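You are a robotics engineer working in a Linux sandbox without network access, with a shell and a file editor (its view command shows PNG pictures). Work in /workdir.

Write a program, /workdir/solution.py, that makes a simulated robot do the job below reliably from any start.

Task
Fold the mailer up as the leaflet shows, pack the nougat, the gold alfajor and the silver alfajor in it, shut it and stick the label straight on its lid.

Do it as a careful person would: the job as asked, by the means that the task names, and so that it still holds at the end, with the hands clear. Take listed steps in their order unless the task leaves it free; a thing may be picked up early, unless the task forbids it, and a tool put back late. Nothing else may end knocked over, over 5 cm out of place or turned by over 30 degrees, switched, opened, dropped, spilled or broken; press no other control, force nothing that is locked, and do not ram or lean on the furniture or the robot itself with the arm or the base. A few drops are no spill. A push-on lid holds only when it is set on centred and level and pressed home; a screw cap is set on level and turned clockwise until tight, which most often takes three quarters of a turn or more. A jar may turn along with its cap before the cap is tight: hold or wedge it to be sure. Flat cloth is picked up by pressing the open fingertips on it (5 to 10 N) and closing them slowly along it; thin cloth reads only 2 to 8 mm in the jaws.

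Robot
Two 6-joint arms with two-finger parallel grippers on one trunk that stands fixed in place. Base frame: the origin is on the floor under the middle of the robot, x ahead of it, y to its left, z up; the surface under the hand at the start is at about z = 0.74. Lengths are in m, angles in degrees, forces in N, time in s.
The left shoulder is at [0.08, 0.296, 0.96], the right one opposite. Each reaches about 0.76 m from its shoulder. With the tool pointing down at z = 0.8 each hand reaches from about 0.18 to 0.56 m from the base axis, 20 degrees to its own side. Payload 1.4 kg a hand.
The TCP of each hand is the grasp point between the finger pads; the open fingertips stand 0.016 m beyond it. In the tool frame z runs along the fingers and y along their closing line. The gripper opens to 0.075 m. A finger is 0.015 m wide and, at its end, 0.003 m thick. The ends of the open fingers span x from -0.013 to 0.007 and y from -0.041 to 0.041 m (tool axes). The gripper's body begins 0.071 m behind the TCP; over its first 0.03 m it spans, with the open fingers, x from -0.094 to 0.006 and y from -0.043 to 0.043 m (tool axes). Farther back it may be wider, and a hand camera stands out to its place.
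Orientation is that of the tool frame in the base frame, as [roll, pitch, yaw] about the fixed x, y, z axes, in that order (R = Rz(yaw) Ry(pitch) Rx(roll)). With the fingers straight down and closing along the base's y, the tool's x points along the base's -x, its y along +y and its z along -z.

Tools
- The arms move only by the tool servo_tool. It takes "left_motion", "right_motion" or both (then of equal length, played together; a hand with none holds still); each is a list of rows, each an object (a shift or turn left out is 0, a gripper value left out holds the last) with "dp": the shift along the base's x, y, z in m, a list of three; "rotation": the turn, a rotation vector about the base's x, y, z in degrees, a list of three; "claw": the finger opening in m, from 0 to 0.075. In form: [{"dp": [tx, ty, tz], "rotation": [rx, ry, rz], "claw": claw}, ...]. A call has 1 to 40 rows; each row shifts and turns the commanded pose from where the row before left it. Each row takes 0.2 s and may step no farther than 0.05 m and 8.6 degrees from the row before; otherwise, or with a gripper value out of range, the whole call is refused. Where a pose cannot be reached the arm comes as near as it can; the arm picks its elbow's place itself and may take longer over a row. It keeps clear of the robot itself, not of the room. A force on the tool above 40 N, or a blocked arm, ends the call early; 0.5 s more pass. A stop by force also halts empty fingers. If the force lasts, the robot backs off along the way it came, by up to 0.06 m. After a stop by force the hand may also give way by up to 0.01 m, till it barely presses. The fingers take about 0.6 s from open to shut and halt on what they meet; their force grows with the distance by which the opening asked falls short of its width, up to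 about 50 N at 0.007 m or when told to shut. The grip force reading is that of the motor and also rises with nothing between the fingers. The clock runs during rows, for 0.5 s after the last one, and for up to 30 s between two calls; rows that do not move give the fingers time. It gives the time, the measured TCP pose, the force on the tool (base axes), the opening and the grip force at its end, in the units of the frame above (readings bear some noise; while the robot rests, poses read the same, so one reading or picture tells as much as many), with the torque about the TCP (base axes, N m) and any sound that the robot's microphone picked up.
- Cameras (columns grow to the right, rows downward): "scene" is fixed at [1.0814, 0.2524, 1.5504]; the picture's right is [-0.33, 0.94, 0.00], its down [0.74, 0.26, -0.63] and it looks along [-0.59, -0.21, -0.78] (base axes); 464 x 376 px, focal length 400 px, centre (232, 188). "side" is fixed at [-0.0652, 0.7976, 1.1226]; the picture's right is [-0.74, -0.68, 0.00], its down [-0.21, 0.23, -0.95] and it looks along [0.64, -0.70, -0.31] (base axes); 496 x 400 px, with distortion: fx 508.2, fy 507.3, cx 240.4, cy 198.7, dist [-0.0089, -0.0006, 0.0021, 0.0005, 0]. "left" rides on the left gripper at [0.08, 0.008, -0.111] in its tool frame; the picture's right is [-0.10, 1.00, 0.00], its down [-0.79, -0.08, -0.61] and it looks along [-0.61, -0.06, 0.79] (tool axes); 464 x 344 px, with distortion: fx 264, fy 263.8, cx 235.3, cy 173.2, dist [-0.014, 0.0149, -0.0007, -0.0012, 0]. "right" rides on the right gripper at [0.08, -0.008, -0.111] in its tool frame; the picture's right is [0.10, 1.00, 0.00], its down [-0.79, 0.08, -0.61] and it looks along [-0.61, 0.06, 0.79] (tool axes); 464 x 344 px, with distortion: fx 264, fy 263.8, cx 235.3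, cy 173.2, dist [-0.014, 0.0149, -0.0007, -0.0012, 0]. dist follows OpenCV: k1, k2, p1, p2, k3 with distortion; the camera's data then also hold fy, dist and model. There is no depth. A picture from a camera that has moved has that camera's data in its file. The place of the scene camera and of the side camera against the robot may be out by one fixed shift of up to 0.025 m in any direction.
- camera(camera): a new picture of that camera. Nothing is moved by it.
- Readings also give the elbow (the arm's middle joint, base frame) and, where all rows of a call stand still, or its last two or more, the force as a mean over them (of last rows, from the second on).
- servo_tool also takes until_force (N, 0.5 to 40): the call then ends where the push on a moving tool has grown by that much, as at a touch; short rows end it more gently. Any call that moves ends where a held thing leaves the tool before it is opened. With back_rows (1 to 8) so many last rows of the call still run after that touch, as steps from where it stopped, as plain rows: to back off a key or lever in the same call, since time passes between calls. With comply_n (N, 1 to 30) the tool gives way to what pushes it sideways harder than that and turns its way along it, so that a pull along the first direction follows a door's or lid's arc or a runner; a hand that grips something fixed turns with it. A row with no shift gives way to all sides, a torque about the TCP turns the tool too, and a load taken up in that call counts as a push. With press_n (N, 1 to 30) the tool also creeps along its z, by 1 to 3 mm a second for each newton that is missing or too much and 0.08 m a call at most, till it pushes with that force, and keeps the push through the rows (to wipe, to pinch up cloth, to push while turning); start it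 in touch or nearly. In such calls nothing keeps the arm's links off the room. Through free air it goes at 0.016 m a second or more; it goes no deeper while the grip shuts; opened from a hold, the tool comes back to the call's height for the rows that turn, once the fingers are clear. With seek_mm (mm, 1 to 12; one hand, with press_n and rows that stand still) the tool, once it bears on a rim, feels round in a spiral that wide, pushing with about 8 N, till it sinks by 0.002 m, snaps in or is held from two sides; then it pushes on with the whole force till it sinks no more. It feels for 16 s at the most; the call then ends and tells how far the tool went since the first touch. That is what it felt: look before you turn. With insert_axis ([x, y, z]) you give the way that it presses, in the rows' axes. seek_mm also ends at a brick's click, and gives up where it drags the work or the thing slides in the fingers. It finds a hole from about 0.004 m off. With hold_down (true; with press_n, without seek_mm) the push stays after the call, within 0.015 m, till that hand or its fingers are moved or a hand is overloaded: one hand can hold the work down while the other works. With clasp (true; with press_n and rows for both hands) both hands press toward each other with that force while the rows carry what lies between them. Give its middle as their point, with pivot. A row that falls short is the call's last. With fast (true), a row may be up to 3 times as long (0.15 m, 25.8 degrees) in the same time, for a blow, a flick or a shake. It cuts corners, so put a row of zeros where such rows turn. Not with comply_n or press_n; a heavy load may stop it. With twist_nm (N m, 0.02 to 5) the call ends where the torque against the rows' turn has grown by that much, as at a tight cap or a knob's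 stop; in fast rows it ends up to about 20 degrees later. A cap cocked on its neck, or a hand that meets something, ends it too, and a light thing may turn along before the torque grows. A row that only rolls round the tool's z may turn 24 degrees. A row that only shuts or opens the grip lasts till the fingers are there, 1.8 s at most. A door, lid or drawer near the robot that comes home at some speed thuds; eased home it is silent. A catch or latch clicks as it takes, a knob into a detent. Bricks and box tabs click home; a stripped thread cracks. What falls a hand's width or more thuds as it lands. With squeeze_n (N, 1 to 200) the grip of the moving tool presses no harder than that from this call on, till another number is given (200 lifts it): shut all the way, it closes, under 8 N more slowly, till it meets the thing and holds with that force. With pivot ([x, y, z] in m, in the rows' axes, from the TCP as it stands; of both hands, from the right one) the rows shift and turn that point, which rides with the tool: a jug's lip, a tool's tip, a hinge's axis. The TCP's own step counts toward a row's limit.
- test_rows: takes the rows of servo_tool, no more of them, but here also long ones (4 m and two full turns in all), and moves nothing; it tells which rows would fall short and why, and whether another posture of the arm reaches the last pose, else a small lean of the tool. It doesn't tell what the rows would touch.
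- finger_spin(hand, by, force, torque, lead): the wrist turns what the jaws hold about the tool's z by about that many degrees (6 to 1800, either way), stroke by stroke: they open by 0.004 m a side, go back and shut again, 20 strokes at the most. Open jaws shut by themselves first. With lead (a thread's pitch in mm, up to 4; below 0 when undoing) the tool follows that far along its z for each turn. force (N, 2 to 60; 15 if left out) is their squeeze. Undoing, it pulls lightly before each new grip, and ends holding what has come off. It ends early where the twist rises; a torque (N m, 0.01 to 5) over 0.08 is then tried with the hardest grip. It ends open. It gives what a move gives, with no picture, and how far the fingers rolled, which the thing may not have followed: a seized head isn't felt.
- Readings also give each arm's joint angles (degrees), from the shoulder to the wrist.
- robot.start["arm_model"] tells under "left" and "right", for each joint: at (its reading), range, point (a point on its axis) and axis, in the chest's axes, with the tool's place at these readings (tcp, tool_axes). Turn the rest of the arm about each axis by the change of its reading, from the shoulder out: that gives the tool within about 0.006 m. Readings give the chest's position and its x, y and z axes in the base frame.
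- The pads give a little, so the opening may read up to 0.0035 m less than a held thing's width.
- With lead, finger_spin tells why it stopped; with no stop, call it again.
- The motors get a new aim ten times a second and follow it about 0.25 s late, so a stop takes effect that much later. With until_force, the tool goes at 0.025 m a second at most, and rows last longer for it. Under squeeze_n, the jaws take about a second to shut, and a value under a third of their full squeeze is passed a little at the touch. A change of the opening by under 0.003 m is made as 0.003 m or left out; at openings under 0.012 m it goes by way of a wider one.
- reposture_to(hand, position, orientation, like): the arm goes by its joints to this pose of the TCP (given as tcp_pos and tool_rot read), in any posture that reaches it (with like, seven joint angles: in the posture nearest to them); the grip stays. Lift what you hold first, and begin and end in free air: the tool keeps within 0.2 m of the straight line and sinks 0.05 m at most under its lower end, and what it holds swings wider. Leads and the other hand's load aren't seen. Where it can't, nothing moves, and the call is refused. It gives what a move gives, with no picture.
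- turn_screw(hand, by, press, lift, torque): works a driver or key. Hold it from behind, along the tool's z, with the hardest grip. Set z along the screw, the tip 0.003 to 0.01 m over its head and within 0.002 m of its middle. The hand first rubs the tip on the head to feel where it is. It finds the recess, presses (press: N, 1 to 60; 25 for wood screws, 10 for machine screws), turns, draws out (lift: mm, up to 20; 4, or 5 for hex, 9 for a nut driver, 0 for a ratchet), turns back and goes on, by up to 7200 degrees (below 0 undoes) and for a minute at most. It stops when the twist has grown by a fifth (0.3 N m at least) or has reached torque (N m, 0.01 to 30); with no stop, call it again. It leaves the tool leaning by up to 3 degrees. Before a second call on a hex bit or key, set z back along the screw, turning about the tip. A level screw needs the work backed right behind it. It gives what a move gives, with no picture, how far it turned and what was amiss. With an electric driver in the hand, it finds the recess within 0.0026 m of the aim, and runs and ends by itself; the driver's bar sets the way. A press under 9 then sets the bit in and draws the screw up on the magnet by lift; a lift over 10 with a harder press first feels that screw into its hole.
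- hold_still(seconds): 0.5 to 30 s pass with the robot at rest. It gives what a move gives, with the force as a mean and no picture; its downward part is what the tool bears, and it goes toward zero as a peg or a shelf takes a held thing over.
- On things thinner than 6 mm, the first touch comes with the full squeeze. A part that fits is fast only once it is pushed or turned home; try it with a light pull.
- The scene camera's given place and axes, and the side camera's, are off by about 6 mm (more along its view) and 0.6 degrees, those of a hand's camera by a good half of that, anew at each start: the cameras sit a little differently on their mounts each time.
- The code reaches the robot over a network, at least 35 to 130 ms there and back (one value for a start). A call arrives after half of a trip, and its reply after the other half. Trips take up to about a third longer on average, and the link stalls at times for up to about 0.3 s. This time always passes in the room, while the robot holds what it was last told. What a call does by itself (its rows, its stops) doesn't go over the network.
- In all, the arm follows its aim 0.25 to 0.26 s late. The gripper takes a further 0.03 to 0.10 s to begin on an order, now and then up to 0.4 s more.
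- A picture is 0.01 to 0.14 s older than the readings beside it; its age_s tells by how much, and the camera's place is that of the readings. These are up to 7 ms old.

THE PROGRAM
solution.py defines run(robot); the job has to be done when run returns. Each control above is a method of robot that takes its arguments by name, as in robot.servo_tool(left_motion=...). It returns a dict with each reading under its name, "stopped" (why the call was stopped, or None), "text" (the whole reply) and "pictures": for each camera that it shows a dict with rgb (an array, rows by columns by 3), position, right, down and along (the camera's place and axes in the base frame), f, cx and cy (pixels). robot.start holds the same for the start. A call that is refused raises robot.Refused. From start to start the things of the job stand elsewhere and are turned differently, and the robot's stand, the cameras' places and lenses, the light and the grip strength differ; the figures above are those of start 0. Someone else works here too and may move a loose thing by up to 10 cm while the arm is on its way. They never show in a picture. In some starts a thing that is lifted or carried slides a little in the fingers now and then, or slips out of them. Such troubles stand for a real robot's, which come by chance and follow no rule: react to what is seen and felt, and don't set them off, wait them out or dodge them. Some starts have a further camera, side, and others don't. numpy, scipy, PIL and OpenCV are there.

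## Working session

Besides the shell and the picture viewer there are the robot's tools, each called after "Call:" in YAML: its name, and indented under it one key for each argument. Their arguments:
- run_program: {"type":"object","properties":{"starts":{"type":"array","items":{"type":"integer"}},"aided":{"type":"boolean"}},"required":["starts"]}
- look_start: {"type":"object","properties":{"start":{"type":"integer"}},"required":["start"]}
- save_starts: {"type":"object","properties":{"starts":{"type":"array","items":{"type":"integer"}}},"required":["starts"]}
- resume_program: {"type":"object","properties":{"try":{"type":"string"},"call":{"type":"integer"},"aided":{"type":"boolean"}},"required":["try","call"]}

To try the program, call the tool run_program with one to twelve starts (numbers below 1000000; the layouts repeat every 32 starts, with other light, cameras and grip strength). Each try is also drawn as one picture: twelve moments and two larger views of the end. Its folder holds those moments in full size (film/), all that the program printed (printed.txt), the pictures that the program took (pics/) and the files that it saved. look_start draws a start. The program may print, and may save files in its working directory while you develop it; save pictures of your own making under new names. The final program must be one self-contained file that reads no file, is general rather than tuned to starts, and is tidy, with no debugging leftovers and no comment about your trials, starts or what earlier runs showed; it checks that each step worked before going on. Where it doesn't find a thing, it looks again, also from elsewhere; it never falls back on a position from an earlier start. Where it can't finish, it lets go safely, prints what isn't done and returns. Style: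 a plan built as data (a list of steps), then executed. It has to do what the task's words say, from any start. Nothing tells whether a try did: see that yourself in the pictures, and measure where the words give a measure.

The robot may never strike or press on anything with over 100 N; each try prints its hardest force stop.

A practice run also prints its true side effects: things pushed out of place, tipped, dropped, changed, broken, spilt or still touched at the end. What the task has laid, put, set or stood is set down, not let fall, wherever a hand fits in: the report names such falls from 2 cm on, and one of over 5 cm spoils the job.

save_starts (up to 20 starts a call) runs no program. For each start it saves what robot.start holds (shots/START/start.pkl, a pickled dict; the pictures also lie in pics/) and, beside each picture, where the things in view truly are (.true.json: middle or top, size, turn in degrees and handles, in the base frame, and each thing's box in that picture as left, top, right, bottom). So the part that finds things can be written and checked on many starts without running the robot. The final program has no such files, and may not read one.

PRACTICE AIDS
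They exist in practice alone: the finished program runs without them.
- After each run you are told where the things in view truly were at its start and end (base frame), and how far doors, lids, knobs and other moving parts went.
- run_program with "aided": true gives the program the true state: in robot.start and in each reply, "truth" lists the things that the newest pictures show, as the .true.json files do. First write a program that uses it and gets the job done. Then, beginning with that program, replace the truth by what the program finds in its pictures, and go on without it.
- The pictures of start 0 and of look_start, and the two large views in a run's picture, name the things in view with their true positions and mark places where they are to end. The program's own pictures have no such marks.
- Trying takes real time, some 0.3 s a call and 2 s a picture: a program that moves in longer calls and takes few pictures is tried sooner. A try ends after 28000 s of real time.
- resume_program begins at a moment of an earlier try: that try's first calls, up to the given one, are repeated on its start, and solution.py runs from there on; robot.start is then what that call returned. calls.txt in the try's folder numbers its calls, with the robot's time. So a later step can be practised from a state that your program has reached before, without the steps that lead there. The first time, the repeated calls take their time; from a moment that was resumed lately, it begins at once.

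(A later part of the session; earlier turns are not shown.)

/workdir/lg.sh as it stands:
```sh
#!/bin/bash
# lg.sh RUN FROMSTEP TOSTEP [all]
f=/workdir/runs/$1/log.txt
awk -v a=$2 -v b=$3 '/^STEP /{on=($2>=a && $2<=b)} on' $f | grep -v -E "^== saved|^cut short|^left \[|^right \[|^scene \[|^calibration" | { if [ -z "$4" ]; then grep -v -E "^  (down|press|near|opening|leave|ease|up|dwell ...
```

View /workdir/v/a.png

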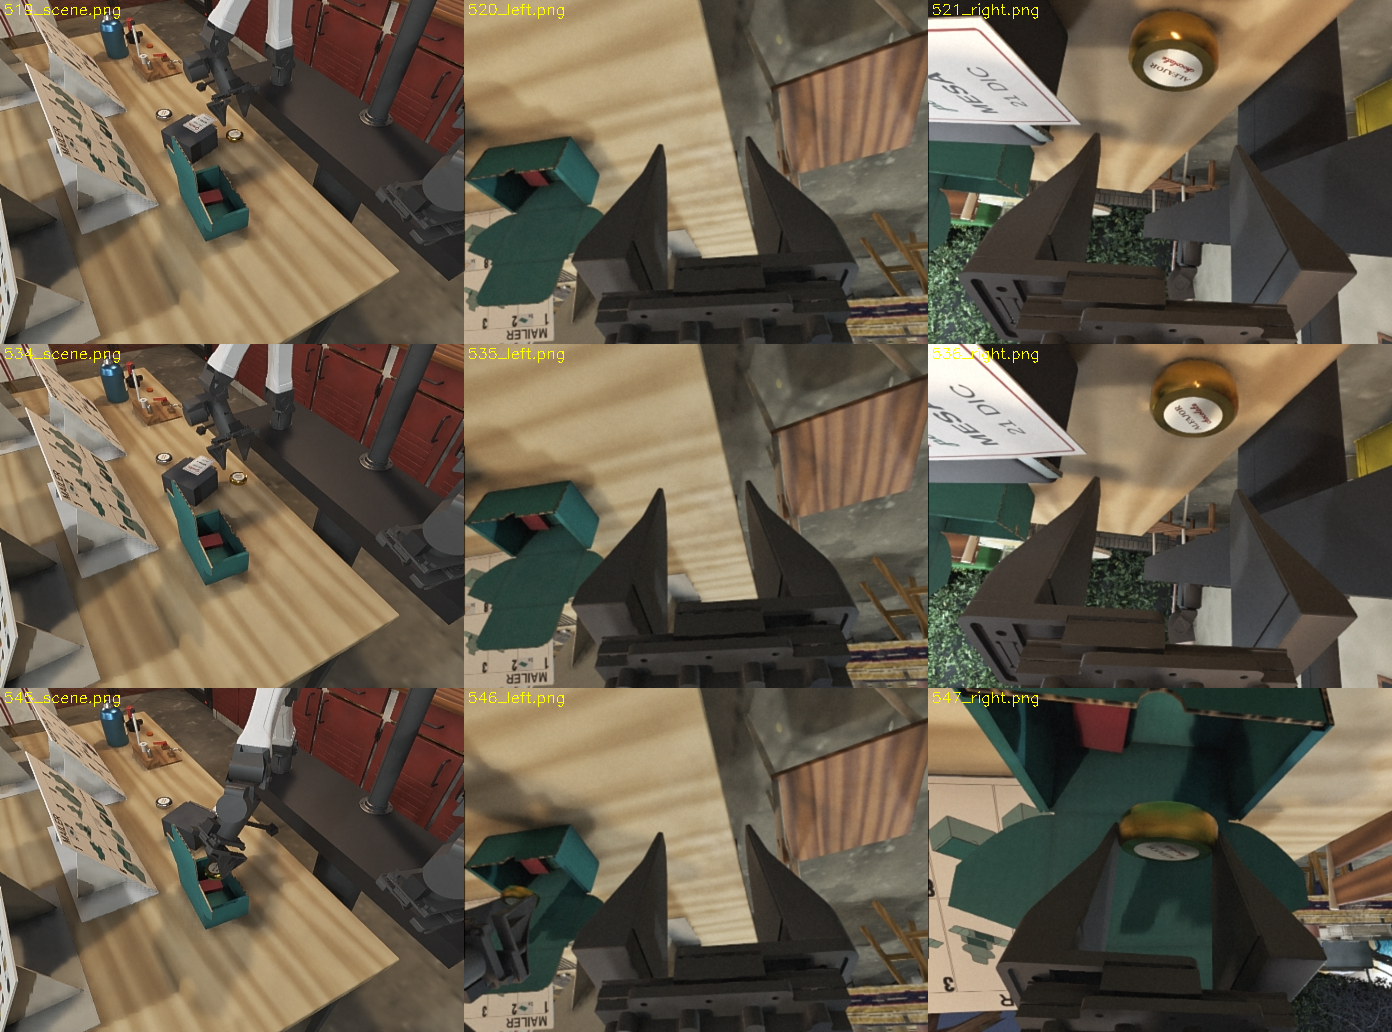

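```bash
cd /workdir; ./lg.sh 076_start198 9 11 all | grep -v "test_rows\|^  key" | cut -c1-150 | head -60; ./lg.sh 076_start198 33 33 all | grep -v "test_rows\|^  key" | cut -c1-150 | head -30;  ./lg.sh 076_start205 33 33 all | grep -v "test_rows\|^  key" | cut -c1-150 | head -30; python3 /tmp/prys.py 076 | cut -c1-250
```

```text
STEP 9 Slide
slide 0.8 0.0 [0.39 0.19 0.  ]
STEP 10 Pry
PLAN Pry front ['left', -1, 48] worst 0.06 1 side=-1 along=0.0403 pitch=1.92 end pitch=23.5 call 155
 L err -1.1 -2.0 -0.0
  near    l off[1 0 0] F[-0. -0.1 0.4] M[0.393, 0.208] 8
  press   l off[-2 0 3] F[ -1.2  0.2 -15.7] M[0.393, 0.208] 8
  opening 0.0611 0.075
  roll    l off[-5 5 -3] F[ 1.1 -0.5 -10.1] M[0.391, 0.208] 7
  opening 0.0543
  leave   l off[0 0 1] F[0.3 0. 0. ] f1 M[0.4, 0.205] 7
 L err -1.3 -1.7 0.7 f 2/1
PLAN Pry front ['left', -1, 48] worst 0.05 1 side=-0.824 along=0.0404 pitch=2.22 end pitch=22.9 call 169
 L err -1.5 -1.7 0.7 f 2/1
  near    l off[-1 0 0] F[ 0.2 0.1 -0.4] f1 M[0.4, 0.205] 7
  press   l off[-2 -1 4] F[ -0.9  0.3 -16.5] f1 M[0.4, 0.205] 7
  opening 0.0603 0.075
  roll    l off[-6 3 -2] F[ 1.3 -0. -9.9] M[0.398, 0.205] 7
  opening 0.0543
  leave   l off[-1 0 0] F[ 0.5 0.1 -0.4] M[0.4, 0.205] 7
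 L err -1.8 -2.2 0.7 f 1/0
PLAN Pry front ['left', -1, 48] worst 0.06 1 side=-0.223 along=0.0406 pitch=1.91 end pitch=26.3 call 183
 L err -2.0 -2.3 0.8 f 1/0 Rbe 86/82
  near    l off[-2 0 1] F[ 0.3 0.3 -1.6] M[0.4, 0.205] 7
  press   l off[-3 1 2] F[ -1.4  0.3 -14.7] M[0.4, 0.205] 7
  opening 0.066 0.075
  roll    l off[-1 5 -3] F[ -0.4 -0.9 -10.8] M[0.397, 0.205] 7
  opening 0.0536
  leave   l off[-1 -1 1] F[ 0.3 0.3 -1.5] f1 M[0.4, 0.203] 7
 L err -1.5 -2.3 0.6 f 3/1
PLAN Pry front ['left', -1, 48] worst 0.06 1 side=-0.177 along=0.0401 pitch=2.2 end pitch=24.8 call 199
 L err -1.7 -2.2 0.7 f 3/1 Rbe 86/82
  near    l off[ 0 -1 0] F[ 0.2 0.1 -0.6] f1 M[0.4, 0.203] 7
  press   l off[-2 0 3] F[ -1.1  0.2 -15.3] f1 M[0.4, 0.203] 7
  opening 0.0647 0.075
  roll    l off[-2 3 -3] F[ 0.3 -0.2 -10.4] M[0.397, 0.202] 7
  opening 0.0523
  leave   l off[-1 0 1] F[ 0.4 0. -0.4] f1 M[0.402, 0.2] 7
 L err -1.8 -1.7 0.5 f 3/1
PLAN Pry front ['left', -1, 48] worst 0.06 1 side=-0.362 along=0.0406 pitch=1.89 end pitch=23.2 call 214
 L err -2.0 -1.7 0.5 f 3/1 Rbe 86/82
  near    l off[0 0 1] F[ 0.2 0.3 -0.8] f1 M[0.402, 0.2] 7
  press   l off[ 0 -1 4] F[ -1.1  0.2 -16.2] f1 M[0.402, 0.2] 7
  opening 0.0571 0.075
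  roll    l off[-7 4 -2] F[ 1.  0.1 -10.2] M[0.4, 0.2] 7
  opening 0.0553
  leave   l off[-1 0 0] F[ 0.2 0.2 -0.6] f1 M[0.41, 0.199] 7
 L err -2.1 -1.9 -0.1 f 2/1
PLAN Pry front ['left', -1, 48] worst 0.08 1 side=-0.421 along=0.0409 pitch=1.95 end pitch=30.3 call 229
 L err -2.2 -1.8 -0.1 f 2/1 Rbe 87/82
  near    l off[0 0 0] F[ 0.1 0.1 -0.1] f1 M[0.41, 0.199] 7
  press   l off[-2 0 2] F[ -1.4  0.3 -13.8] f1 M[0.41, 0.199] 7
  opening 0.0693 0.075
  roll    l off[ 2 4 -3] F[ -1.  -0.6 -11.3] M[0.407, 0.199] 6
  opening 0.0546
  leave   l off[ 0 0 -1] F[ 0.4 -0.2 0.9] M[0.407, 0.198] 6
 L err -1.1 -2.4 0.7 f 1/0
PLAN Pry front ['left', -1, 48] worst 0.08 1 side=-0.694 along=0.0406 pitch=2.35 end pitch=28 call 243
 L err -1.7 -2.7 0.8 f 1/0 Rbe 87/82
  near    l off[-1 0 0] F[ 0.2 0. -0.5] M[0.407, 0.198] 6
STEP 33 Pick
PLAN Pick gold alfajor ['right'] worst 0.00 1 turn=20 pitch=34 call 787
  seek gold alfajor 0.28 [ 0.318 -0.098] 0 err [ -9. -12.] -0
  seek gold alfajor 0.52 [ 0.323 -0.104] 0 err [ -4. -18.] -0
PLAN Pick gold alfajor ['right'] worst 0.00 1 turn=21.3 pitch=34 call 813
  seek gold alfajor 0.31 [ 0.318 -0.098] 0 err [ -9. -12.] -0
  seek gold alfajor 0.53 [ 0.323 -0.104] 0 err [ -4. -18.] -0
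PLAN Pick gold alfajor ['right'] worst 0.00 1 turn=20.9 pitch=34 call 837
  seek gold alfajor 0.31 [ 0.318 -0.098] 0 err [ -9. -12.] -0
  seek gold alfajor 0.53 [ 0.322 -0.104] 0 err [ -5. -19.] -0
PLAN Pick gold alfajor ['right'] worst 0.00 1 turn=27.5 pitch=34 call 861
  seek gold alfajor 0.30 [ 0.318 -0.096] 0 err [ -9. -11.] -0
  seek gold alfajor 0.52 [ 0.323 -0.104] 0 err [ -4. -19.] -0
UNFINISHED 33 things do not stay where they were seen
STEP 33 Pick
PLAN Pick gold alfajor ['right'] worst 0.00 1 turn=31.9 pitch=34 call 888
  seek gold alfajor 0.30 [ 0.321 -0.092] 0 err [-6. -7.] -0
  seek gold alfajor 0.52 [ 0.323 -0.104] 0 err [ -4. -19.] -0
PLAN Pick gold alfajor ['right'] worst 0.00 1 turn=18.9 pitch=34 call 912
  seek gold alfajor 0.30 [ 0.317 -0.099] 0 err [-10. -14.] -0
  seek gold alfajor 0.51 [ 0.323 -0.104] 0 err [ -4. -18.] -0
PLAN Pick gold alfajor ['right'] worst 0.00 1 turn=21.6 pitch=34 call 936
  seek gold alfajor 0.29 [ 0.318 -0.098] 0 err [ -9. -12.] -0
  seek gold alfajor 0.54 [ 0.323 -0.104] 0 err [ -4. -19.] -0
PLAN Pick gold alfajor ['right'] worst 0.00 1 turn=22.4 pitch=34 call 960
  seek gold alfajor 0.33 [ 0.318 -0.097] 0 err [ -9. -12.] -0
  near    r off[ 0 -1 1] F[ 0.5 1.1 -2.2] Rlidw0 gold[0.282, -0.152, 0.749] M[0.445, 0.026] -4
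   [968 servo_tool] stopped in row 5 (right hand): the force on the tool passed its limit at 40 N (the readings are from after the stop); the commande
  felt [ 1.  1. -1.] r off[0 0 0] F[-0.9 -4.4 6.4] Rlidw0 gold[0.282, -0.152, 0.749] M[0.445, 0.026] -4
  around  r off[0 1 0] F[ 0.1 -0.1 -0.1] Rlidw0 gold[0.282, -0.152, 0.749] M[0.445, 0.026] -4
STEP 33 Pick
PLAN Pick gold alfajor ['right'] worst 0.00 1 turn=8.19 pitch=34 call 477
  seek gold alfajor 0.21 [ 0.393 -0.157] 0 err [-9. -4.] 0
  seek gold alfajor 0.43 [ 0.394 -0.165] 0 err [ -8. -11.] 0
PLAN Pick gold alfajor ['right'] worst 0.00 1 turn=-7.74 pitch=34 call 503
  seek gold alfajor 0.20 [ 0.391 -0.157] 0 err [-11.  -3.] 0
  seek gold alfajor 0.44 [ 0.395 -0.165] 0 err [ -7. -11.] 0
PLAN Pick gold alfajor ['right'] worst 0.00 1 turn=-5.52 pitch=34 call 527
  seek gold alfajor 0.19 [ 0.392 -0.157] 0 err [-10.  -3.] 0
  seek gold alfajor 0.44 [ 0.395 -0.165] 0 err [ -7. -11.] 0
PLAN Pick gold alfajor ['right'] worst 0.00 1 turn=36.3 pitch=34 call 551
  seek gold alfajor 0.20 [ 0.394 -0.159] 0 err [-8. -5.] 0
  seek gold alfajor 0.44 [ 0.396 -0.166] 0 err [ -7. -12.] 0
UNFINISHED 33 things do not stay where they were seen
STEP 33 Pick
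PLAN Pick gold alfajor ['right'] worst 0.00 1 turn=6.13 pitch=34 call 578
  seek gold alfajor 0.21 [ 0.393 -0.158] 0 err [-10.  -4.] 0
  seek gold alfajor 0.44 [ 0.397 -0.165] 0 err [ -6. -11.] 0
PLAN Pick gold alfajor ['right'] worst 0.00 1 turn=22 pitch=34 call 602
  seek gold alfajor 0.29 [ 0.395 -0.158] 0 err [-8. -4.] 0
  seek gold alfajor 0.44 [ 0.396 -0.166] 0 err [ -7. -12.] 0
PLAN Pick gold alfajor ['right'] worst 0.00 1 turn=23 pitch=34 call 626
  seek gold alfajor 0.33 [ 0.395 -0.158] 0 err [-8. -4.] 0
  near    r off[ 0 -1 1] F[ 0.7 0.7 -1.7] gold[0.411, -0.157, 0.749] M[0.437, -0.001] -5
  felt [ 2.  2. -2.] r off[-5 -2 -1] F[ 1.2 0.9 -4.4] gold[0.411, -0.157, 0.749] M[0.437, -0.001] -5
  around  r off[-2 -1 0] F[ 0.6 0.5 -1.4] gold[0.411, -0.157, 0.749] M[0.437, -0.001] -5
  opening 0.054 7.2
  lift    r off[-1 -1 -3] F[-0.5 0.  1.6] gold[0.407, -0.162, 0.849] M[0.437, -0.001] -5
192 Rbe begin 0 0 roll 56 open 0.0618 shut 0.0512 end 0.0392 empty 0.0408 | rel 43 pred 99 peak 12 after 14 12
192 Rbe begin 14 12 roll 56 open 0.0603 shut 0.0554 end 0.0452 empty 0.0393 | rel 31 pred 87 peak 69 after 39 37
192 Rbe begin 39 37 roll 56 open 0.0509 shut 0.0276 end 0.0264 empty 0.0299 | rel 62 pred 118 peak 117 after 70 67
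192 Lbe begin 0 0 roll 56 open 0.0618 shut 0.0588 end 0.0388 empty 0.0408 | rel 43 pred 99 peak 0/90 after 0 0
192 Lbe begin 0 0 roll 56 open 0.0618 shut 0.0540 end 0.0404 empty 0.0408 | rel 41 pred 97 peak 54 after 30 28
192 Lbe begin 30 28 roll 56 open 0.0554 shut 0.0486 end 0.0362 empty 0.0344 | rel 48 pred 104 peak 93 after 55 52
192 f begin 0 0 roll 48 open 0.0750 shut 0.0700 end 0.0676 empty 0.0540 | rel 18 pred 66 peak 51 after 26 25
192 f begin 26 25 roll 48 open 0.0750 shut 0.0682 end 0.0532 empty 0.0540 | rel 45 pred 93 peak 0/90 after 50 49
195 Rbe begin 0 0 roll 38 open 0.0618 shut 0.0418 end 0.0401 empty 0.0408 | rel 44 pred 82 peak 0/90 after 3 4
195 Rbe begin 4 4 roll 38 open 0.0617 shut 0.0443 end 0.0441 empty 0.0407 | rel 36 pred 74 peak 45 after 20 21
195 Rbe begin 22 21 roll 56 open 0.0584 shut 0.0447 end 0.0399 empty 0.0374 | rel 42 pred 98 peak 82 after 40 45
195 Rbe begin 41 43 roll 56 open 0.0499 shut 0.0258 end 0.0258 empty 0.0289 | rel 63 pred 119 peak 122 after 72 70
195 Lbe begin 0 0 roll 56 open 0.0618 shut 0.0449 end 0.0422 empty 0.0408 | rel 37 pred 93 peak 56 after 26 29
195 Lbe begin 26 29 roll 56 open 0.0567 shut 0.0464 end 0.0428 empty 0.0357 | rel 36 pred 92 peak 72 after 42 39
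195 f begin 0 0 roll 48 open 0.0750 shut 0.0703 end 0.0693 empty 0.0540 | rel 13 pred 61 peak 48 after 21 20
195 f begin 21 20 roll 48 open 0.0750 shut 0.0674 end 0.0588 empty 0.0540 | rel 36 pred 84 peak 80 after 45 44
198 Rbe begin 0 0 roll 56 open 0.0618 shut 0.0484 end 0.0451 empty 0.0408 | rel 31 pred 87 peak 56 after 30 29
198 Rbe begin 30 29 roll 56 open 0.0554 shut 0.0311 end 0.0321 empty 0.0344 | rel 54 pred 110 peak 103 after 61 59
198 Lbe begin 0 0 roll 56 open 0.0618 shut 0.0465 end 0.0461 empty 0.0408 | rel 29 pred 85 peak 56 after 32 29
198 Lbe begin 32 29 roll 56 open 0.0545 shut 0.0313 end 0.0306 empty 0.0335 | rel 56 pred 112 peak 106 after 64 60
198 f begin 0 0 roll 48 open 0.0750 shut 0.0611 end 0.0543 empty 0.0540 | rel 40 pred 88 peak 0/90 after 2 1
198 f begin 2 1 roll 48 open 0.0750 shut 0.0603 end 0.0543 empty 0.0540 | rel 40 pred 88 peak 0/90 after 1 0
198 f begin 1 0 roll 48 open 0.0750 shut 0.0660 end 0.0536 empty 0.0540 | rel 41 pred 89 peak 0/90 after 3 1
198 f begin 3 1 roll 48 open 0.0750 shut 0.0647 end 0.0523 empty 0.0540 | rel 42 pred 90 peak 0/90 after 3 1
198 f begin 3 1 roll 48 open 0.0750 shut 0.0571 end 0.0553 empty 0.0540 | rel 39 pred 87 peak 0/90 after 2 1
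198 f begin 2 1 roll 48 open 0.0750 shut 0.0693 end 0.0546 empty 0.0540 | rel 40 pred 88 peak 0/90 after 1 0
198 f begin 1 0 roll 48 open 0.0750 shut 0.0631 end 0.0540 empty 0.0540 | rel 40 pred 88 peak 0/90 after 3 1
198 f begin 3 1 roll 48 open 0.0750 shut 0.0582 end 0.0532 empty 0.0540 | rel 41 pred 89 peak 0/90 after 2 1
198 f begin 2 1 roll 48 open 0.0750 shut 0.0670 end 0.0536 empty 0.0540 | rel 41 pred 89 peak 0/90 after 2 1
198 f begin 2 1 roll 48 open 0.0750 shut 0.0614 end 0.0549 empty 0.0540 | rel 39 pred 87 peak 0/90 after 3 1
198 f begin 2 1 roll 48 open 0.0750 shut 0.0575 end 0.0547 empty 0.0540 | rel 39 pred 87 peak 0/90 after 1 0
198 f begin 1 0 roll 48 open 0.0750 shut 0.0673 end 0.0547 empty 0.0540 | rel 39 pred 87 peak 0/90 after 3 2
198 f begin 3 2 roll 48 open 0.0750 shut 0.0634 end 0.0546 empty 0.0540 | rel 40 pred 88 peak 0/90 after 3 2
198 f begin 3 2 roll 48 open 0.0750 shut 0.0605 end 0.0543 empty 0.0540 | rel 40 pred 88 peak 0/90 after 3 2
198 f begin 3 2 roll 48 open 0.0750 shut 0.0693 end 0.0530 empty 0.0540 | rel 42 pred 90 peak 1 after 3 2
198 f begin 3 2 roll 48 open 0.0750 shut 0.0642 end 0.0526 empty 0.0540 | rel 42 pred 90 peak 0/90 after 4 3
198 f begin 4 3 roll 48 open 0.0750 shut 0.0595 end 0.0546 empty 0.0540 | rel 40 pred 88 peak 0/90 after 4 2
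198 f begin 4 2 roll 48 open 0.0750 shut 0.0681 end 0.0679 empty 0.0540 | rel 18 pred 66 peak 52 after 27 26
198 f begin 27 26 roll 40 open 0.0750 shut 0.0590 end 0.0540 empty 0.0540 | rel 45 pred 85 peak 81 after 45 45
201 Rbe begin 0 0 roll 56 open 0.0618 shut 0.0544 end 0.0374 empty 0.0408 | rel 46 pred 102 peak 9 after 10 9
201 Rbe begin 10 9 roll 56 open 0.0611 shut 0.0565 end 0.0459 empty 0.0401 | rel 29 pred 85 peak 65 after 36 35
201 Rbe begin 36 35 roll 56 open 0.0526 shut 0.0298 end 0.0293 empty 0.0316 | rel 58 pred 114 peak 107 after 64 61
201 Lbe begin 0 0 roll 56 open 0.0618 shut 0.0543 end 0.0382 empty 0.0408 | rel 44 pred 100 peak 12 after 14 12
201 Lbe begin 14 12 roll 56 open 0.0604 shut 0.0526 end 0.0450 empty 0.0394 | rel 31 pred 87 peak 70 after 41 38
201 f begin 0 0 roll 48 open 0.0750 shut 0.0703 end 0.0604 empty 0.0540 | rel 32 pred 80 peak 50 after 26 25
201 f begin 26 25 roll 48 open 0.0750 shut 0.0673 end 0.0540 empty 0.0540 | rel 44 pred 92 peak 0/90 after 50 49
203 Rbe begin 0 0 roll 56 open 0.0618 shut 0.0483 end 0.0398 empty 0.0408 | rel 42 pred 98 peak 20 after 16 20
203 Rbe begin 19 20 roll 56 open 0.0590 shut 0.0458 end 0.0420 empty 0.0380 | rel 38 pred 94 peak 80 after 43 45
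203 Lbe begin 0 0 roll 56 open 0.0618 shut 0.0421 end 0.0420 empty 0.0408 | rel 38 pred 94 peak 54 after 30 28
203 Lbe begin 29 28 roll 56 open 0.0557 shut 0.0448 end 0.0329 empty 0.0347 | rel 53 pred 109 peak 102 after 63 58
203 f begin 0 0 roll 48 open 0.0750 shut 0.0664 end 0.0542 empty 0.0540 | rel 40 pred 88 peak 0/90 after 0 0
203 f begin 1 0 roll 48 open 0.0750 shut 0.0699 end 0.0692 empty 0.0540 | rel 14 pred 62 peak 47 after 22 23
203 f begin 22 23 roll 48 open 0.0750 shut 0.0703 end 0.0524 empty 0.0540 | rel 44 pred 92 peak 0/90 after 50 50
205 Rbe begin 0 0 roll 56 open 0.0618 shut 0.0490 end 0.0454 empty 0.0408 | rel 31 pred 87 peak 55 after 30 28
205 Rbe begin 30 28 roll 56 open 0.0554 shut 0.0316 end 0.0308 empty 0.0344 | rel 56 pred 112 peak 105 after 62 60
205 Lbe begin 0 0 roll 56 open 0.0618 shut 0.0521 end 0.0392 empty 0.0408 | rel 43 pred 99 peak 0/90 after 0 0
205 Lbe begin 0 0 roll 56 open 0.0618 shut 0.0507 end 0.0378 empty 0.0408 | rel 45 pred 101 peak 9 after 10 9
205 Lbe begin 10 9 roll 56 open 0.0611 shut 0.0543 end 0.0437 empty 0.0401 | rel 34 pred 90 peak 67 after 39 36
205 Lbe begin 39 36 roll 56 open 0.0507 shut 0.0277 end 0.0272 empty 0.0297 | rel 61 pred 117 peak 110 after 66 63
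205 f begin 0 0 roll 48 open 0.0750 shut 0.0706 end 0.0661 empty 0.0540 | rel 22 pred 70 peak 48 after 24 23
205 f begin 23 23 roll 48 open 0.0750 shut 0.0672 end 0.0543 empty 0.0540 | rel 43 pred 91 peak 86 after 48 48
215 Rbe begin 0 0 roll 56 open 0.0618 shut 0.0476 end 0.0437 empty 0.0408 | rel 34 pred 90 peak 55 after 30 28
215 Rbe begin 29 28 roll 56 open 0.0555 shut 0.0423 end 0.0385 empty 0.0345 | rel 44 pred 100 peak 0/90 after 50 50
215 Lbe begin 0 0 roll 56 open 0.0618 shut 0.0458 end 0.0455 empty 0.0408 | rel 30 pred 86 peak 56 after 30 29
215 Lbe begin 30 29 roll 56 open 0.0555 shut 0.0473 end 0.0318 empty 0.0345 | rel 55 pred 111 peak 103 after 62 58
215 f begin 0 0 roll 48 open 0.0750 shut 0.0640 end 0.0640 empty 0.0540 | rel 26 pred 74 peak 47 after 23 23
215 f begin 22 23 roll 48 open 0.0750 shut 0.0675 end 0.0567 empty 0.0540 | rel 39 pred 87 peak 83 after 46 46
222 Rbe begin 0 0 roll 56 open 0.0618 shut 0.0483 end 0.0448 empty 0.0408 | rel 32 pred 88 peak 56 after 30 29
222 Rbe begin 30 29 roll 56 open 0.0554 shut 0.0423 end 0.0392 empty 0.0344 | rel 43 pred 99 peak 0/90 after 53 51
222 Lbe begin 0 0 roll 56 open 0.0618 shut 0.0518 end 0.0395 empty 0.0408 | rel 42 pred 98 peak 1 after 1 1
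222 Lbe begin 1 1 roll 56 open 0.0618 shut 0.0483 end 0.0448 empty 0.0408 | rel 32 pred 88 peak 56 after 31 29
222 Lbe begin 31 29 roll 56 open 0.0550 shut 0.0497 end 0.0318 empty 0.0340 | rel 54 pred 110 peak 103 after 62 58
222 f begin 0 0 roll 48 open 0.0750 shut 0.0703 end 0.0658 empty 0.0540 | rel 22 pred 70 peak 49 after 24 24
222 f begin 24 24 roll 40 open 0.0750 shut 0.0672 end 0.0525 empty 0.0540 | rel 45 pred 85 peak 81 after 46 45
229 Rbe begin 0 0 roll 56 open 0.0618 shut 0.0536 end 0.0384 empty 0.0408 | rel 44 pred 100 peak 9 after 10 9
229 Rbe begin 10 9 roll 56 open 0.0610 shut 0.0566 end 0.0456 empty 0.0400 | rel 30 pred 86 peak 64 after 13 34
229 Rbe begin 11 35 roll 56 open 0.0608 shut 0.0471 end 0.0365 empty 0.0398 | rel 47 pred 103 peak 101 after 53 50
229 Lbe begin 0 0 roll 56 open 0.0618 shut 0.0562 end 0.0372 empty 0.0408 | rel 46 pred 102 peak 5 after 5 5
229 Lbe begin 5 5 roll 56 open 0.0616 shut 0.0543 end 0.0464 empty 0.0406 | rel 28 pred 84 peak 61 after 34 32
229 Lbe begin 33 32 roll 56 open 0.0541 shut 0.0467 end 0.0300 empty 0.0331 | rel 57 pred 113 peak 106 after 64 61
229 f begin 0 0 roll 48 open 0.0750 shut 0.0676 end 0.0650 empty 0.0540 | rel 24 pred 72 peak 46 after 24 22
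229 f begin 23 22 roll 48 open 0.0750 shut 0.0684 end 0.0540 empty 0.0540 | rel 43 pred 91 peak 87 after 50 48
243 Rbe begin 0 0 roll 56 open 0.0618 shut 0.0490 end 0.0453 empty 0.0408 | rel 31 pred 87 peak 55 after 26 28
243 Rbe begin 26 28 roll 56 open 0.0568 shut 0.0427 end 0.0393 empty 0.0358 | rel 42 pred 98 peak 0/90 after 51 50
243 Lbe begin 0 0 roll 56 open 0.0618 shut 0.0541 end 0.0396 empty 0.0408 | rel 42 pred 98 peak 0/90 after 1 0
243 Lbe begin 0 0 roll 56 open 0.0618 shut 0.0458 end 0.0433 empty 0.0408 | rel 35 pred 91 peak 54 after 29 28
243 Lbe begin 28 28 roll 56 open 0.0559 shut 0.0461 end 0.0321 empty 0.0349 | rel 54 pred 110 peak 103 after 62 58
243 f begin 0 0 roll 48 open 0.0750 shut 0.0634 end 0.0633 empty 0.0540 | rel 27 pred 75 peak 47 after 23 22
243 f begin 23 22 roll 48 open 0.0750 shut 0.0677 end 0.0543 empty 0.0540 | rel 43 pred 91 peak 87 after 49 48
251 Rbe begin 0 0 roll 56 open 0.0618 shut 0.0447 end 0.0386 empty 0.0408 | rel 44 pred 100 peak 21 after 23 21
251 Rbe begin 22 21 roll 56 open 0.0583 shut 0.0458 end 0.0424 empty 0.0373 | rel 37 pred 93 peak 81 after 48 45
251 Lbe begin 0 0 roll 56 open 0.0618 shut 0.0489 end 0.0464 empty 0.0408 | rel 28 pred 84 peak 57 after 31 30
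251 Lbe begin 31 30 roll 56 open 0.0547 shut 0.0325 end 0.0315 empty 0.0337 | rel 55 pred 111 peak 108 after 65 62
251 f begin 0 0 roll 48 open 0.0750 shut 0.0714 end 0.0556 empty 0.0540 | rel 38 pred 86 peak 5 after 6 6
251 f begin 7 6 roll 48 open 0.0750 shut 0.0731 end 0.0651 empty 0.0540 | rel 24 pred 72 peak 51 after 26 25
251 f begin 27 25 roll 48 open 0.0750 shut 0.0703 end 0.0536 empty 0.0540 | rel 45 pred 93 peak 0/90 after 48 47
255 Rbe begin 0 0 roll 56 open 0.0618 shut 0.0490 end 0.0454 empty 0.0408 | rel 31 pred 87 peak 55 after 29 28
255 Rbe begin 29 28 roll 56 open 0.0555 shut 0.0521 end 0.0389 empty 0.0345 | rel 43 pred 99 peak 0/90 after 54 50
255 Lbe begin 0 0 roll 56 open 0.0618 shut 0.0524 end 0.0454 empty 0.0408 | rel 31 pred 87 peak 55 after 30 28
255 Lbe begin 29 28 roll 56 open 0.0557 shut 0.0507 end 0.0314 empty 0.0347 | rel 55 pred 111 peak 104 after 63 60
255 f begin 0 0 roll 48 open 0.0750 shut 0.0678 end 0.0678 empty 0.0540 | rel 18 pred 66 peak 47 after 23 23
255 f begin 23 23 roll 48 open 0.0750 shut 0.0664 end 0.0599 empty 0.0540 | rel 36 pred 84 peak 77 after 42 42
255 f begin 42 42 roll 48 open 0.0671 shut 0.0442 end 0.0434 empty 0.0461 | rel 57 pred 105 peak 100 after 57 56
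```

```bash
cd /workdir; cat src/c_wares.py
```

```text
# ---------------------------------------------------------------- finding the other things

TABLE = 0.74
LABEL_LENGTH, LABEL_WIDTH = 0.085, 0.055
TABLE_MIDDLE, TABLE_HALVES = vec(0.5, 0, TABLE), vec(0.42, 0.62)


def rectangle(length, width):
    return np.array([(1, 1), (-1, 1), (-1, -1), (1, -1)]) * (length / 2, width / 2)


DISC = np.array([(math.cos(a), math.sin(a)) for a in np.radians(range(0, 360, 10))])
# Each thing's half sizes, the outline and height of its top, the tints of its middle, its rim and its ground, and the turns that it may have.
Look = namedtuple("Look", "halves outline top middle rim ground turns")
LOOKS = {"label": Look(vec(LABEL_LENGTH, LABEL_WIDTH, 0) / 2, rectangle(LABEL_LENGTH, LABEL_WIDTH), 0.075, "white", "white", "dark", range(-60, 61, 12)),
         "nougat": Look(vec(0.0425, 0.02, 0.008), rectangle(0.085, 0.04), 0.016, "red", "red", "bare", range(-90, 90, 15)),
         "gold alfajor": Look(vec(0.0275, 0.0275, 0.009), DISC * 0.025, 0.018, "grey", "yellow", "bare", (0,)),
         "silver alfajor": Look(vec(0.0275, 0.0275, 0.009), DISC * 0.025, 0.018, "grey", "grey", "bare", (0,))}


def ramp(value, low, high):
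    return np.clip((value - low) / (high - low), 0, 1)


class Patch:
    """A piece of a plane as a view shows it from straight above."""

    def __init__(self, view, frame, halves, cell):
        self.frame, self.cell = frame, cell
        self.grid = np.stack(np.meshgrid(*(np.arange(-n, n + 1) * cell for n in np.round(np.asarray(halves) / cell)), [0.0], indexing="ij"), -1)[:, :, 0]
        pixels, depth = view.project(apply(frame, self.grid.reshape(-1, 3)))
        pixels = pixels.reshape(*self.grid.shape[:2], 2)
        self.seen = view.within(pixels, 2) & (depth.reshape(pixels.shape[:2]) > 0.05) & (sample(view.hidden, pixels) == 0)
        self.colour, self.teal = np.log(sample(view.rgb, pixels) + 8), sample(view.teal, pixels)

    def tints(self, wood):
        """How much of each tint every cell shows, from 0 to 1, given the table's colour in this view."""
        red, green, blue = np.moveaxis(cv2.GaussianBlur(self.colour, (0, 0), 0.7) - wood, -1, 0)
        plain, purple, light = 1 - ramp(self.teal, 0.3, 0.6), red + blue - 2 * green, ramp(green, -0.9, -0.5)
        grey, bright = ramp(blue - red, 0.1, 0.28) * plain, ramp(green, -0.28, -0.08)
        timber = (1 - ramp(np.abs(blue - red), 0.12, 0.22)) * (1 - ramp(np.abs(purple), 0.15, 0.25)) * light
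        tints = {"grey": grey, "white": grey * bright, "yellow": ramp(green - blue, 0.08, 0.3), "red": np.maximum(ramp(purple, 0.2, 0.5), 0.6 * grey * bright),
                 "bare": np.maximum(timber, 1 - plain), "dark": grey * (1 - bright)}
        return {name: (tint * self.seen).astype(np.float32) for name, tint in tints.items()}

    def edges(self):
        """The edges' strength, times the cosine and the sine of twice their direction."""
        smooth = cv2.GaussianBlur(self.colour, (0, 0), 0.8)
        gx, gy = (cv2.Sobel(smooth, cv2.CV_32F, *d) / (8000 * self.cell) for d in ((0, 1), (1, 0)))
        doubled = ((gx + 1j * gy) ** 2).sum(-1)
        doubled *= self.seen * ramp(np.abs(doubled) ** 0.25, 0.1, 0.5) / (np.abs(doubled) + 1e-9)
        return doubled.real.astype(np.float32), doubled.imag.astype(np.float32)


def wood_colour(view):
    """The logarithm of the table's colour in a view."""
    patch = Patch(view, pose(TABLE_MIDDLE), (0.22, 0.45), 0.008)
    colours = patch.colour[patch.seen & (patch.teal < 0.2)]
    if len(colours) < 50:
        return np.log(vec(200, 160, 105))
    colours = colours[colours[:, 1] >= np.percentile(colours[:, 1], 85) - 0.5]
    return np.median(colours[colours[:, 2] - colours[:, 0] <= np.percentile(colours[:, 2] - colours[:, 0], 65)], 0)


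def stencils(outline, turn, foot, cell):
    """Weights over a thing's middle, its rim, its surroundings and its edges. Foot is where its base shows beside its top."""
    half = int(np.abs(outline).max() * 1.3 / cell + (np.linalg.norm(foot) + 0.014) / cell) + 2
    top = outline @ rot(EZ, turn)[:2, :2].T
    hull = cv2.convexHull(np.float32(np.vstack([top, top + foot])))[:, 0]
    fine = 4 * (2 * half + 1)

    def filled(polygon):
        image = np.zeros((fine, fine), np.uint8)
        cv2.fillConvexPoly(image, np.round((polygon[:, ::-1] / cell * 4 + fine / 2 - 0.5) * 8).astype(np.int32), 255, shift=3)
        return cv2.resize(image, (2 * half + 1,) * 2, interpolation=cv2.INTER_AREA) / np.float32(255)

    middle, face, whole = filled(top * 0.72), filled(top), filled(hull)
    beyond = cv2.distanceTransform(np.uint8(whole < 0.5), cv2.DIST_L2, 3) * cell
    areas = [middle, face - middle, np.float32((beyond > 0.003 + cell) & (beyond < 0.012 + 2 * cell))]
    slopes = [cv2.Sobel(area, cv2.CV_32F, 0, 1) + 1j * cv2.Sobel(area, cv2.CV_32F, 1, 0) for area in [face, whole] + [middle, middle] * (len(outline) > 4)]
    lines = sum(slope ** 2 / (np.abs(slope) + 1e-9) for slope in slopes) / sum(np.abs(slope).sum() for slope in slopes)
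    return [area / area.sum() for area in areas] + [np.float32(lines.real), np.float32(lines.imag)]


def likeness(view, look, frame, halves, cell, turns, solid=False):
    """How much each cell of a plane looks like the middle of a thing's top, from 0 to 1, for each turn; and how much of such a top shows."""
    patch = Patch(view, frame, halves, cell)
    tints, sight = patch.tints(wood_colour(view)), apply(inv(frame), view.pose[:3, 3])
    seen, scores = np.float32(patch.seen), []
    if not seen.any():
        return np.zeros((len(turns), *seen.shape)), seen, patch.grid

    def summed(layer, weight):
        return cv2.filter2D(layer, -1, weight, borderType=cv2.BORDER_CONSTANT)

    edges = patch.edges()
    for turn in turns:
        middle, rim, around, *lines = stencils(look.outline, turn, np.clip(solid * 2 * look.halves[2] * sight[:2] / sight[2], -0.03, 0.03), cell)
        colour = np.minimum(summed(tints[look.middle], middle), 1.3 * summed(tints[look.rim], rim)) - 0.7 * summed(tints[look.rim] + (1 - seen) / 2, around)
        outline = sum(summed(*pair) for pair in zip(edges, lines))
        scores.append(np.sqrt(np.maximum(colour, 0) * np.maximum(outline, 0)) * ramp(summed(tints[look.ground] + (1 - seen) / 3, around), 0.15, 0.5))
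    return np.array(scores), ramp(summed(seen, (middle + rim) / 2), 0.75, 0.95), patch.grid


def spot(views, look, frame, halves):
    """Where on the plane of a frame, within these half sizes, the views agree on the top of a thing: how well, and its frame there."""
    total, count = 0, 0.3
    for view in views:
        scores, shown, grid = likeness(view, look, frame, np.add(halves, 0.06), 0.004, look.turns)
        total, count = total + shown * maximum_filter(scores, (1, 5, 5)), count + shown
    merit = uniform_filter(total / count * (np.abs(grid[..., :2]) <= halves).all(-1), (1, 3, 3))
    turn, *cell = np.unravel_index(merit.argmax(), merit.shape)
    frame = frame @ pose(grid[tuple(cell)], rot(EZ, look.turns[turn]))
    shifts, weights, total, count = [np.zeros(6)], [1e-6], 0, 0.2
    for view in views:
        found = frame
        for turns in ((-9, -6, -3, 0, 3, 6, 9), (-2, -1, 0, 1, 2)) if len(look.turns) > 1 else ((0,),):
            scores, shown, grid = likeness(view, look, found, (0.09, 0.09), 0.001, turns, True)
            scores *= np.linalg.norm(grid, axis=-1) < 0.022
            turn, *cell = np.unravel_index(scores.argmax(), scores.shape)
            found, shown = found @ pose(grid[tuple(cell)], rot(EZ, turns[turn])), shown[90, 90]
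            if scores.max() < 0.2:
                break
        nearness = np.linalg.norm(view.pose[:3, 3] - frame[:3, 3]) ** -1
        total, count = total + shown * scores.max(), count + shown
        shifts.append(gap(frame, found))
        weights.append((shown + 0.01) * (scores.max() * nearness) ** 4)
    return float(total / count), nudge(frame, np.average(shifts, 0, weights))


def best_corner(gains, cell, towards):
    """The corner of the quarter of the table's plane, reaching toward these signs, that holds the greatest gains."""
    sums = gains[::-towards[0], ::-towards[1]].cumsum(0).cumsum(1)[::-towards[0], ::-towards[1]]
    return TABLE_MIDDLE[:2] + (np.array(np.unravel_index(sums.argmax(), sums.shape)) - np.array(sums.shape) // 2) * cell


def find_bounds(views, cell=0.005):
    """The table's near left corner, and that of the leaflet, behind which no view shows bare table."""
    patches = [Patch(view, pose(TABLE_MIDDLE), TABLE_HALVES, cell) for view in views]
    x, y, _ = np.moveaxis(patches[0].grid + TABLE_MIDDLE, -1, 0)
    # A camera that is nearer than the edge takes the table's front face for a part of its top.
    trust = [patch.seen * np.where((x < view.pose[0, 3] + 0.01) | (x > 0.4), 1, 0.2) for view, patch in zip(views, patches)]
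    seen = np.sum(trust, 0)
    share = sum(weight * patch.tints(wood_colour(view))["bare"] for weight, view, patch in zip(trust, views, patches)) / np.maximum(seen, 0.1)
    table = best_corner((share - 0.6) * np.minimum(seen, 2) * ((x < 0.42) | (y > 0.2)) * (y > -0.45), cell, (1, -1))
    leaflet = best_corner((0.45 - share) * np.minimum(seen, 3) * (x > 0.56) * (y > -0.4) * (y < table[1] - 0.1), cell, (1, -1))
    return table, leaflet
```

```bash
cd /workdir; ls; wc -l src/*.py; cat src/m_plan.py
```

```text
build.sh
dev.py
devhead.py
exp
final.sh
go.sh
lay.py
lg.sh
mont.py
pics
runs
seq.py
shots
solution.py
src
start0
up.py
v
   191 src/a_geom.py
   143 src/b_model.py
   322 src/c_vision.py
   149 src/c_wares.py
   314 src/d_robot.py
    91 src/e_calib.py
   188 src/f_plan.py
   264 src/g_job.py
   570 src/h_fold.py
   154 src/i_pack.py
   250 src/j_shut.py
   194 src/k_label.py
   101 src/m_plan.py
  2931 total


# ---------------------------------------------------------------- the plan

def span(side, *values):
    return sorted(SIDES[side] * value for value in values)


def front_ear(side):
    name, spot = side + " front ear", ((-0.108, -0.102, -0.095), span(side, 0.1, 0.108, 0.118))
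    return Carry(name, None, spot, span(side, -50, 0, 20), (0, 25), {name: FULL_FOLD}, 72, Press("base", (-0.03, 0.04), (-0.2, 0.2)))


def back_ear(side):
    name, spot = side + " back ear", ((0.075, 0.088, 0.105), span(side, 0.095, 0.1, 0.105))
    return [Pry(name, (0.075, 0.085, 0.098), (56, 46, 38), 40), Carry(name, None, spot, span(side, -135, -90, -45), (22, 32), {name: FULL_FOLD}, 72)]


def back_wall(peak, enough, keep):
    """The left hand raises the back wall by its ear."""
    spot = ((0.085, 0.095, 0.105), (0.098, 0.103, 0.11))
    return Carry("left back ear", "left", spot, (-150, -45), (0,), {"back": peak, "left back ear": 88}, enough, keep=keep)


def packing(name, side, place):
    return [Move(Shift(wanted=(name, side))), Drag(name, side), Pick(name, side), Put(name, side, place)]


def plan():
    """The job's stages in their order, each with its steps."""
    return [
        ("find the mailer and the things round it", [Calibrate(), Survey()]),
        ("draw the blank within reach", [Slide(), Calibrate()]),
        ("crease the back wall's ears", [Slide(8), *back_ear("right"), *back_ear("left")]),
        ("fold the front wall up", [Slide(8), Pry("front", (0.025, 0.04, 0.06), (48, 40, 32), 42),
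                                    Carry("front", "right left", ((-0.105, -0.09, -0.08), (-0.06, 0.06)), (-65, 0, 65), (22, 32), {"front": FULL_FOLD}, 72)]),
        ("turn its ears in", [Slide(8), front_ear("left"), front_ear("right")]),
        ("fold the back wall up and roll the right side wall in", [Hold("right", Press("base", (-0.04, 0.03), (-0.22, -0.14))), back_wall(62, 22, False),
                                                                   back_wall(91, 80, True), Release("right"), Roll("right"), Release()]),
        ("roll the left side wall in", [Keep("right"), Shift((0.39, 0.165, 0), slack=4), Roll("left")]),
        ("bring the box before the robot", [Keep(), Shift(wanted=("nougat", "left")), Release()]),
        ("pack the nougat", packing("nougat", "left", (0.004, -0.036))),
        ("pack the gold alfajor", packing("gold alfajor", "right", (0.004, 0.022))),
        ("pack the silver alfajor", packing("silver alfajor", "right", (0.004, 0.022))),
        ("crease the flap", [Move(Shift()), Keep("right", (-0.025, -0.015, 0), (30, 45, 55), [Flap.PEAK]), Shift(), Flap(), Release()]),
        ("crease the wings", [Move(Shift()), Wings()]),
        ("lead the wings and the flap into the box and shut the lid", [Move(Shift()), Enter(), Tuck()]),
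        ("lay the label on the lid", [Inspect(), Peel(), Stick()]),
        ("press the label on", [Smooth()]),
    ]


def carry_out(job, steps, tries=4):
    """Executes the steps of a stage in their order. After a mishap the hands let go of the mailer and the stage starts over with a fresh look."""
    try:
        for step in steps:
            execute(job, step)
    except Unfinished:
        if tries == 1:
            raise
        start_over(job)
        carry_out(job, steps, tries - 1)


def start_over(job):
    execute(job, Release())
    if job.rounds:
        job.park()
        job.look(shift=0.02, turn=5, reach=32)


def stand_clear(job):
    """Sets down what the hands still carry, lets go of the mailer and parks the hands."""
    rig = job.rig
    for hand in rig.hands.values():
        if hand.carries:
            place = hand.carries.frame
            job.travel({hand: Stop(place @ inv(hand.grip)).but(EZ * 0.06)})
            rig.move({hand: Stop(hand.goal).but(-EZ * 0.058)}, 0.04, jaws=False)
            hand.carries = None
        if hand in job.kept or hand.goal[2, 3] < TABLE + 0.12:
            rig.move({hand: Stop(hand.goal)}, 0.05, jaws=False)
            rig.grip(hand, hand.opening + 0.012, squeeze_n=200)
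            rig.move({hand: Stop(hand.goal).but(EZ * 0.07)}, 0.06)
    job.kept = []
    if job.mailer:
        job.park()


def run(robot):
    job, stages = Job(Rig(robot)), plan()
    try:
        while stages:
            carry_out(job, stages[0][1])
            stages.pop(0)
    except (Unfinished, robot.Refused) as trouble:
        print(f"Stopped, as {trouble}. Not done: {'; '.join(name for name, _ in stages)}.")
    try:
        stand_clear(job)
    except (Unfinished, robot.Refused) as trouble:
        print(f"The hands are not parked, as {trouble}.")
```

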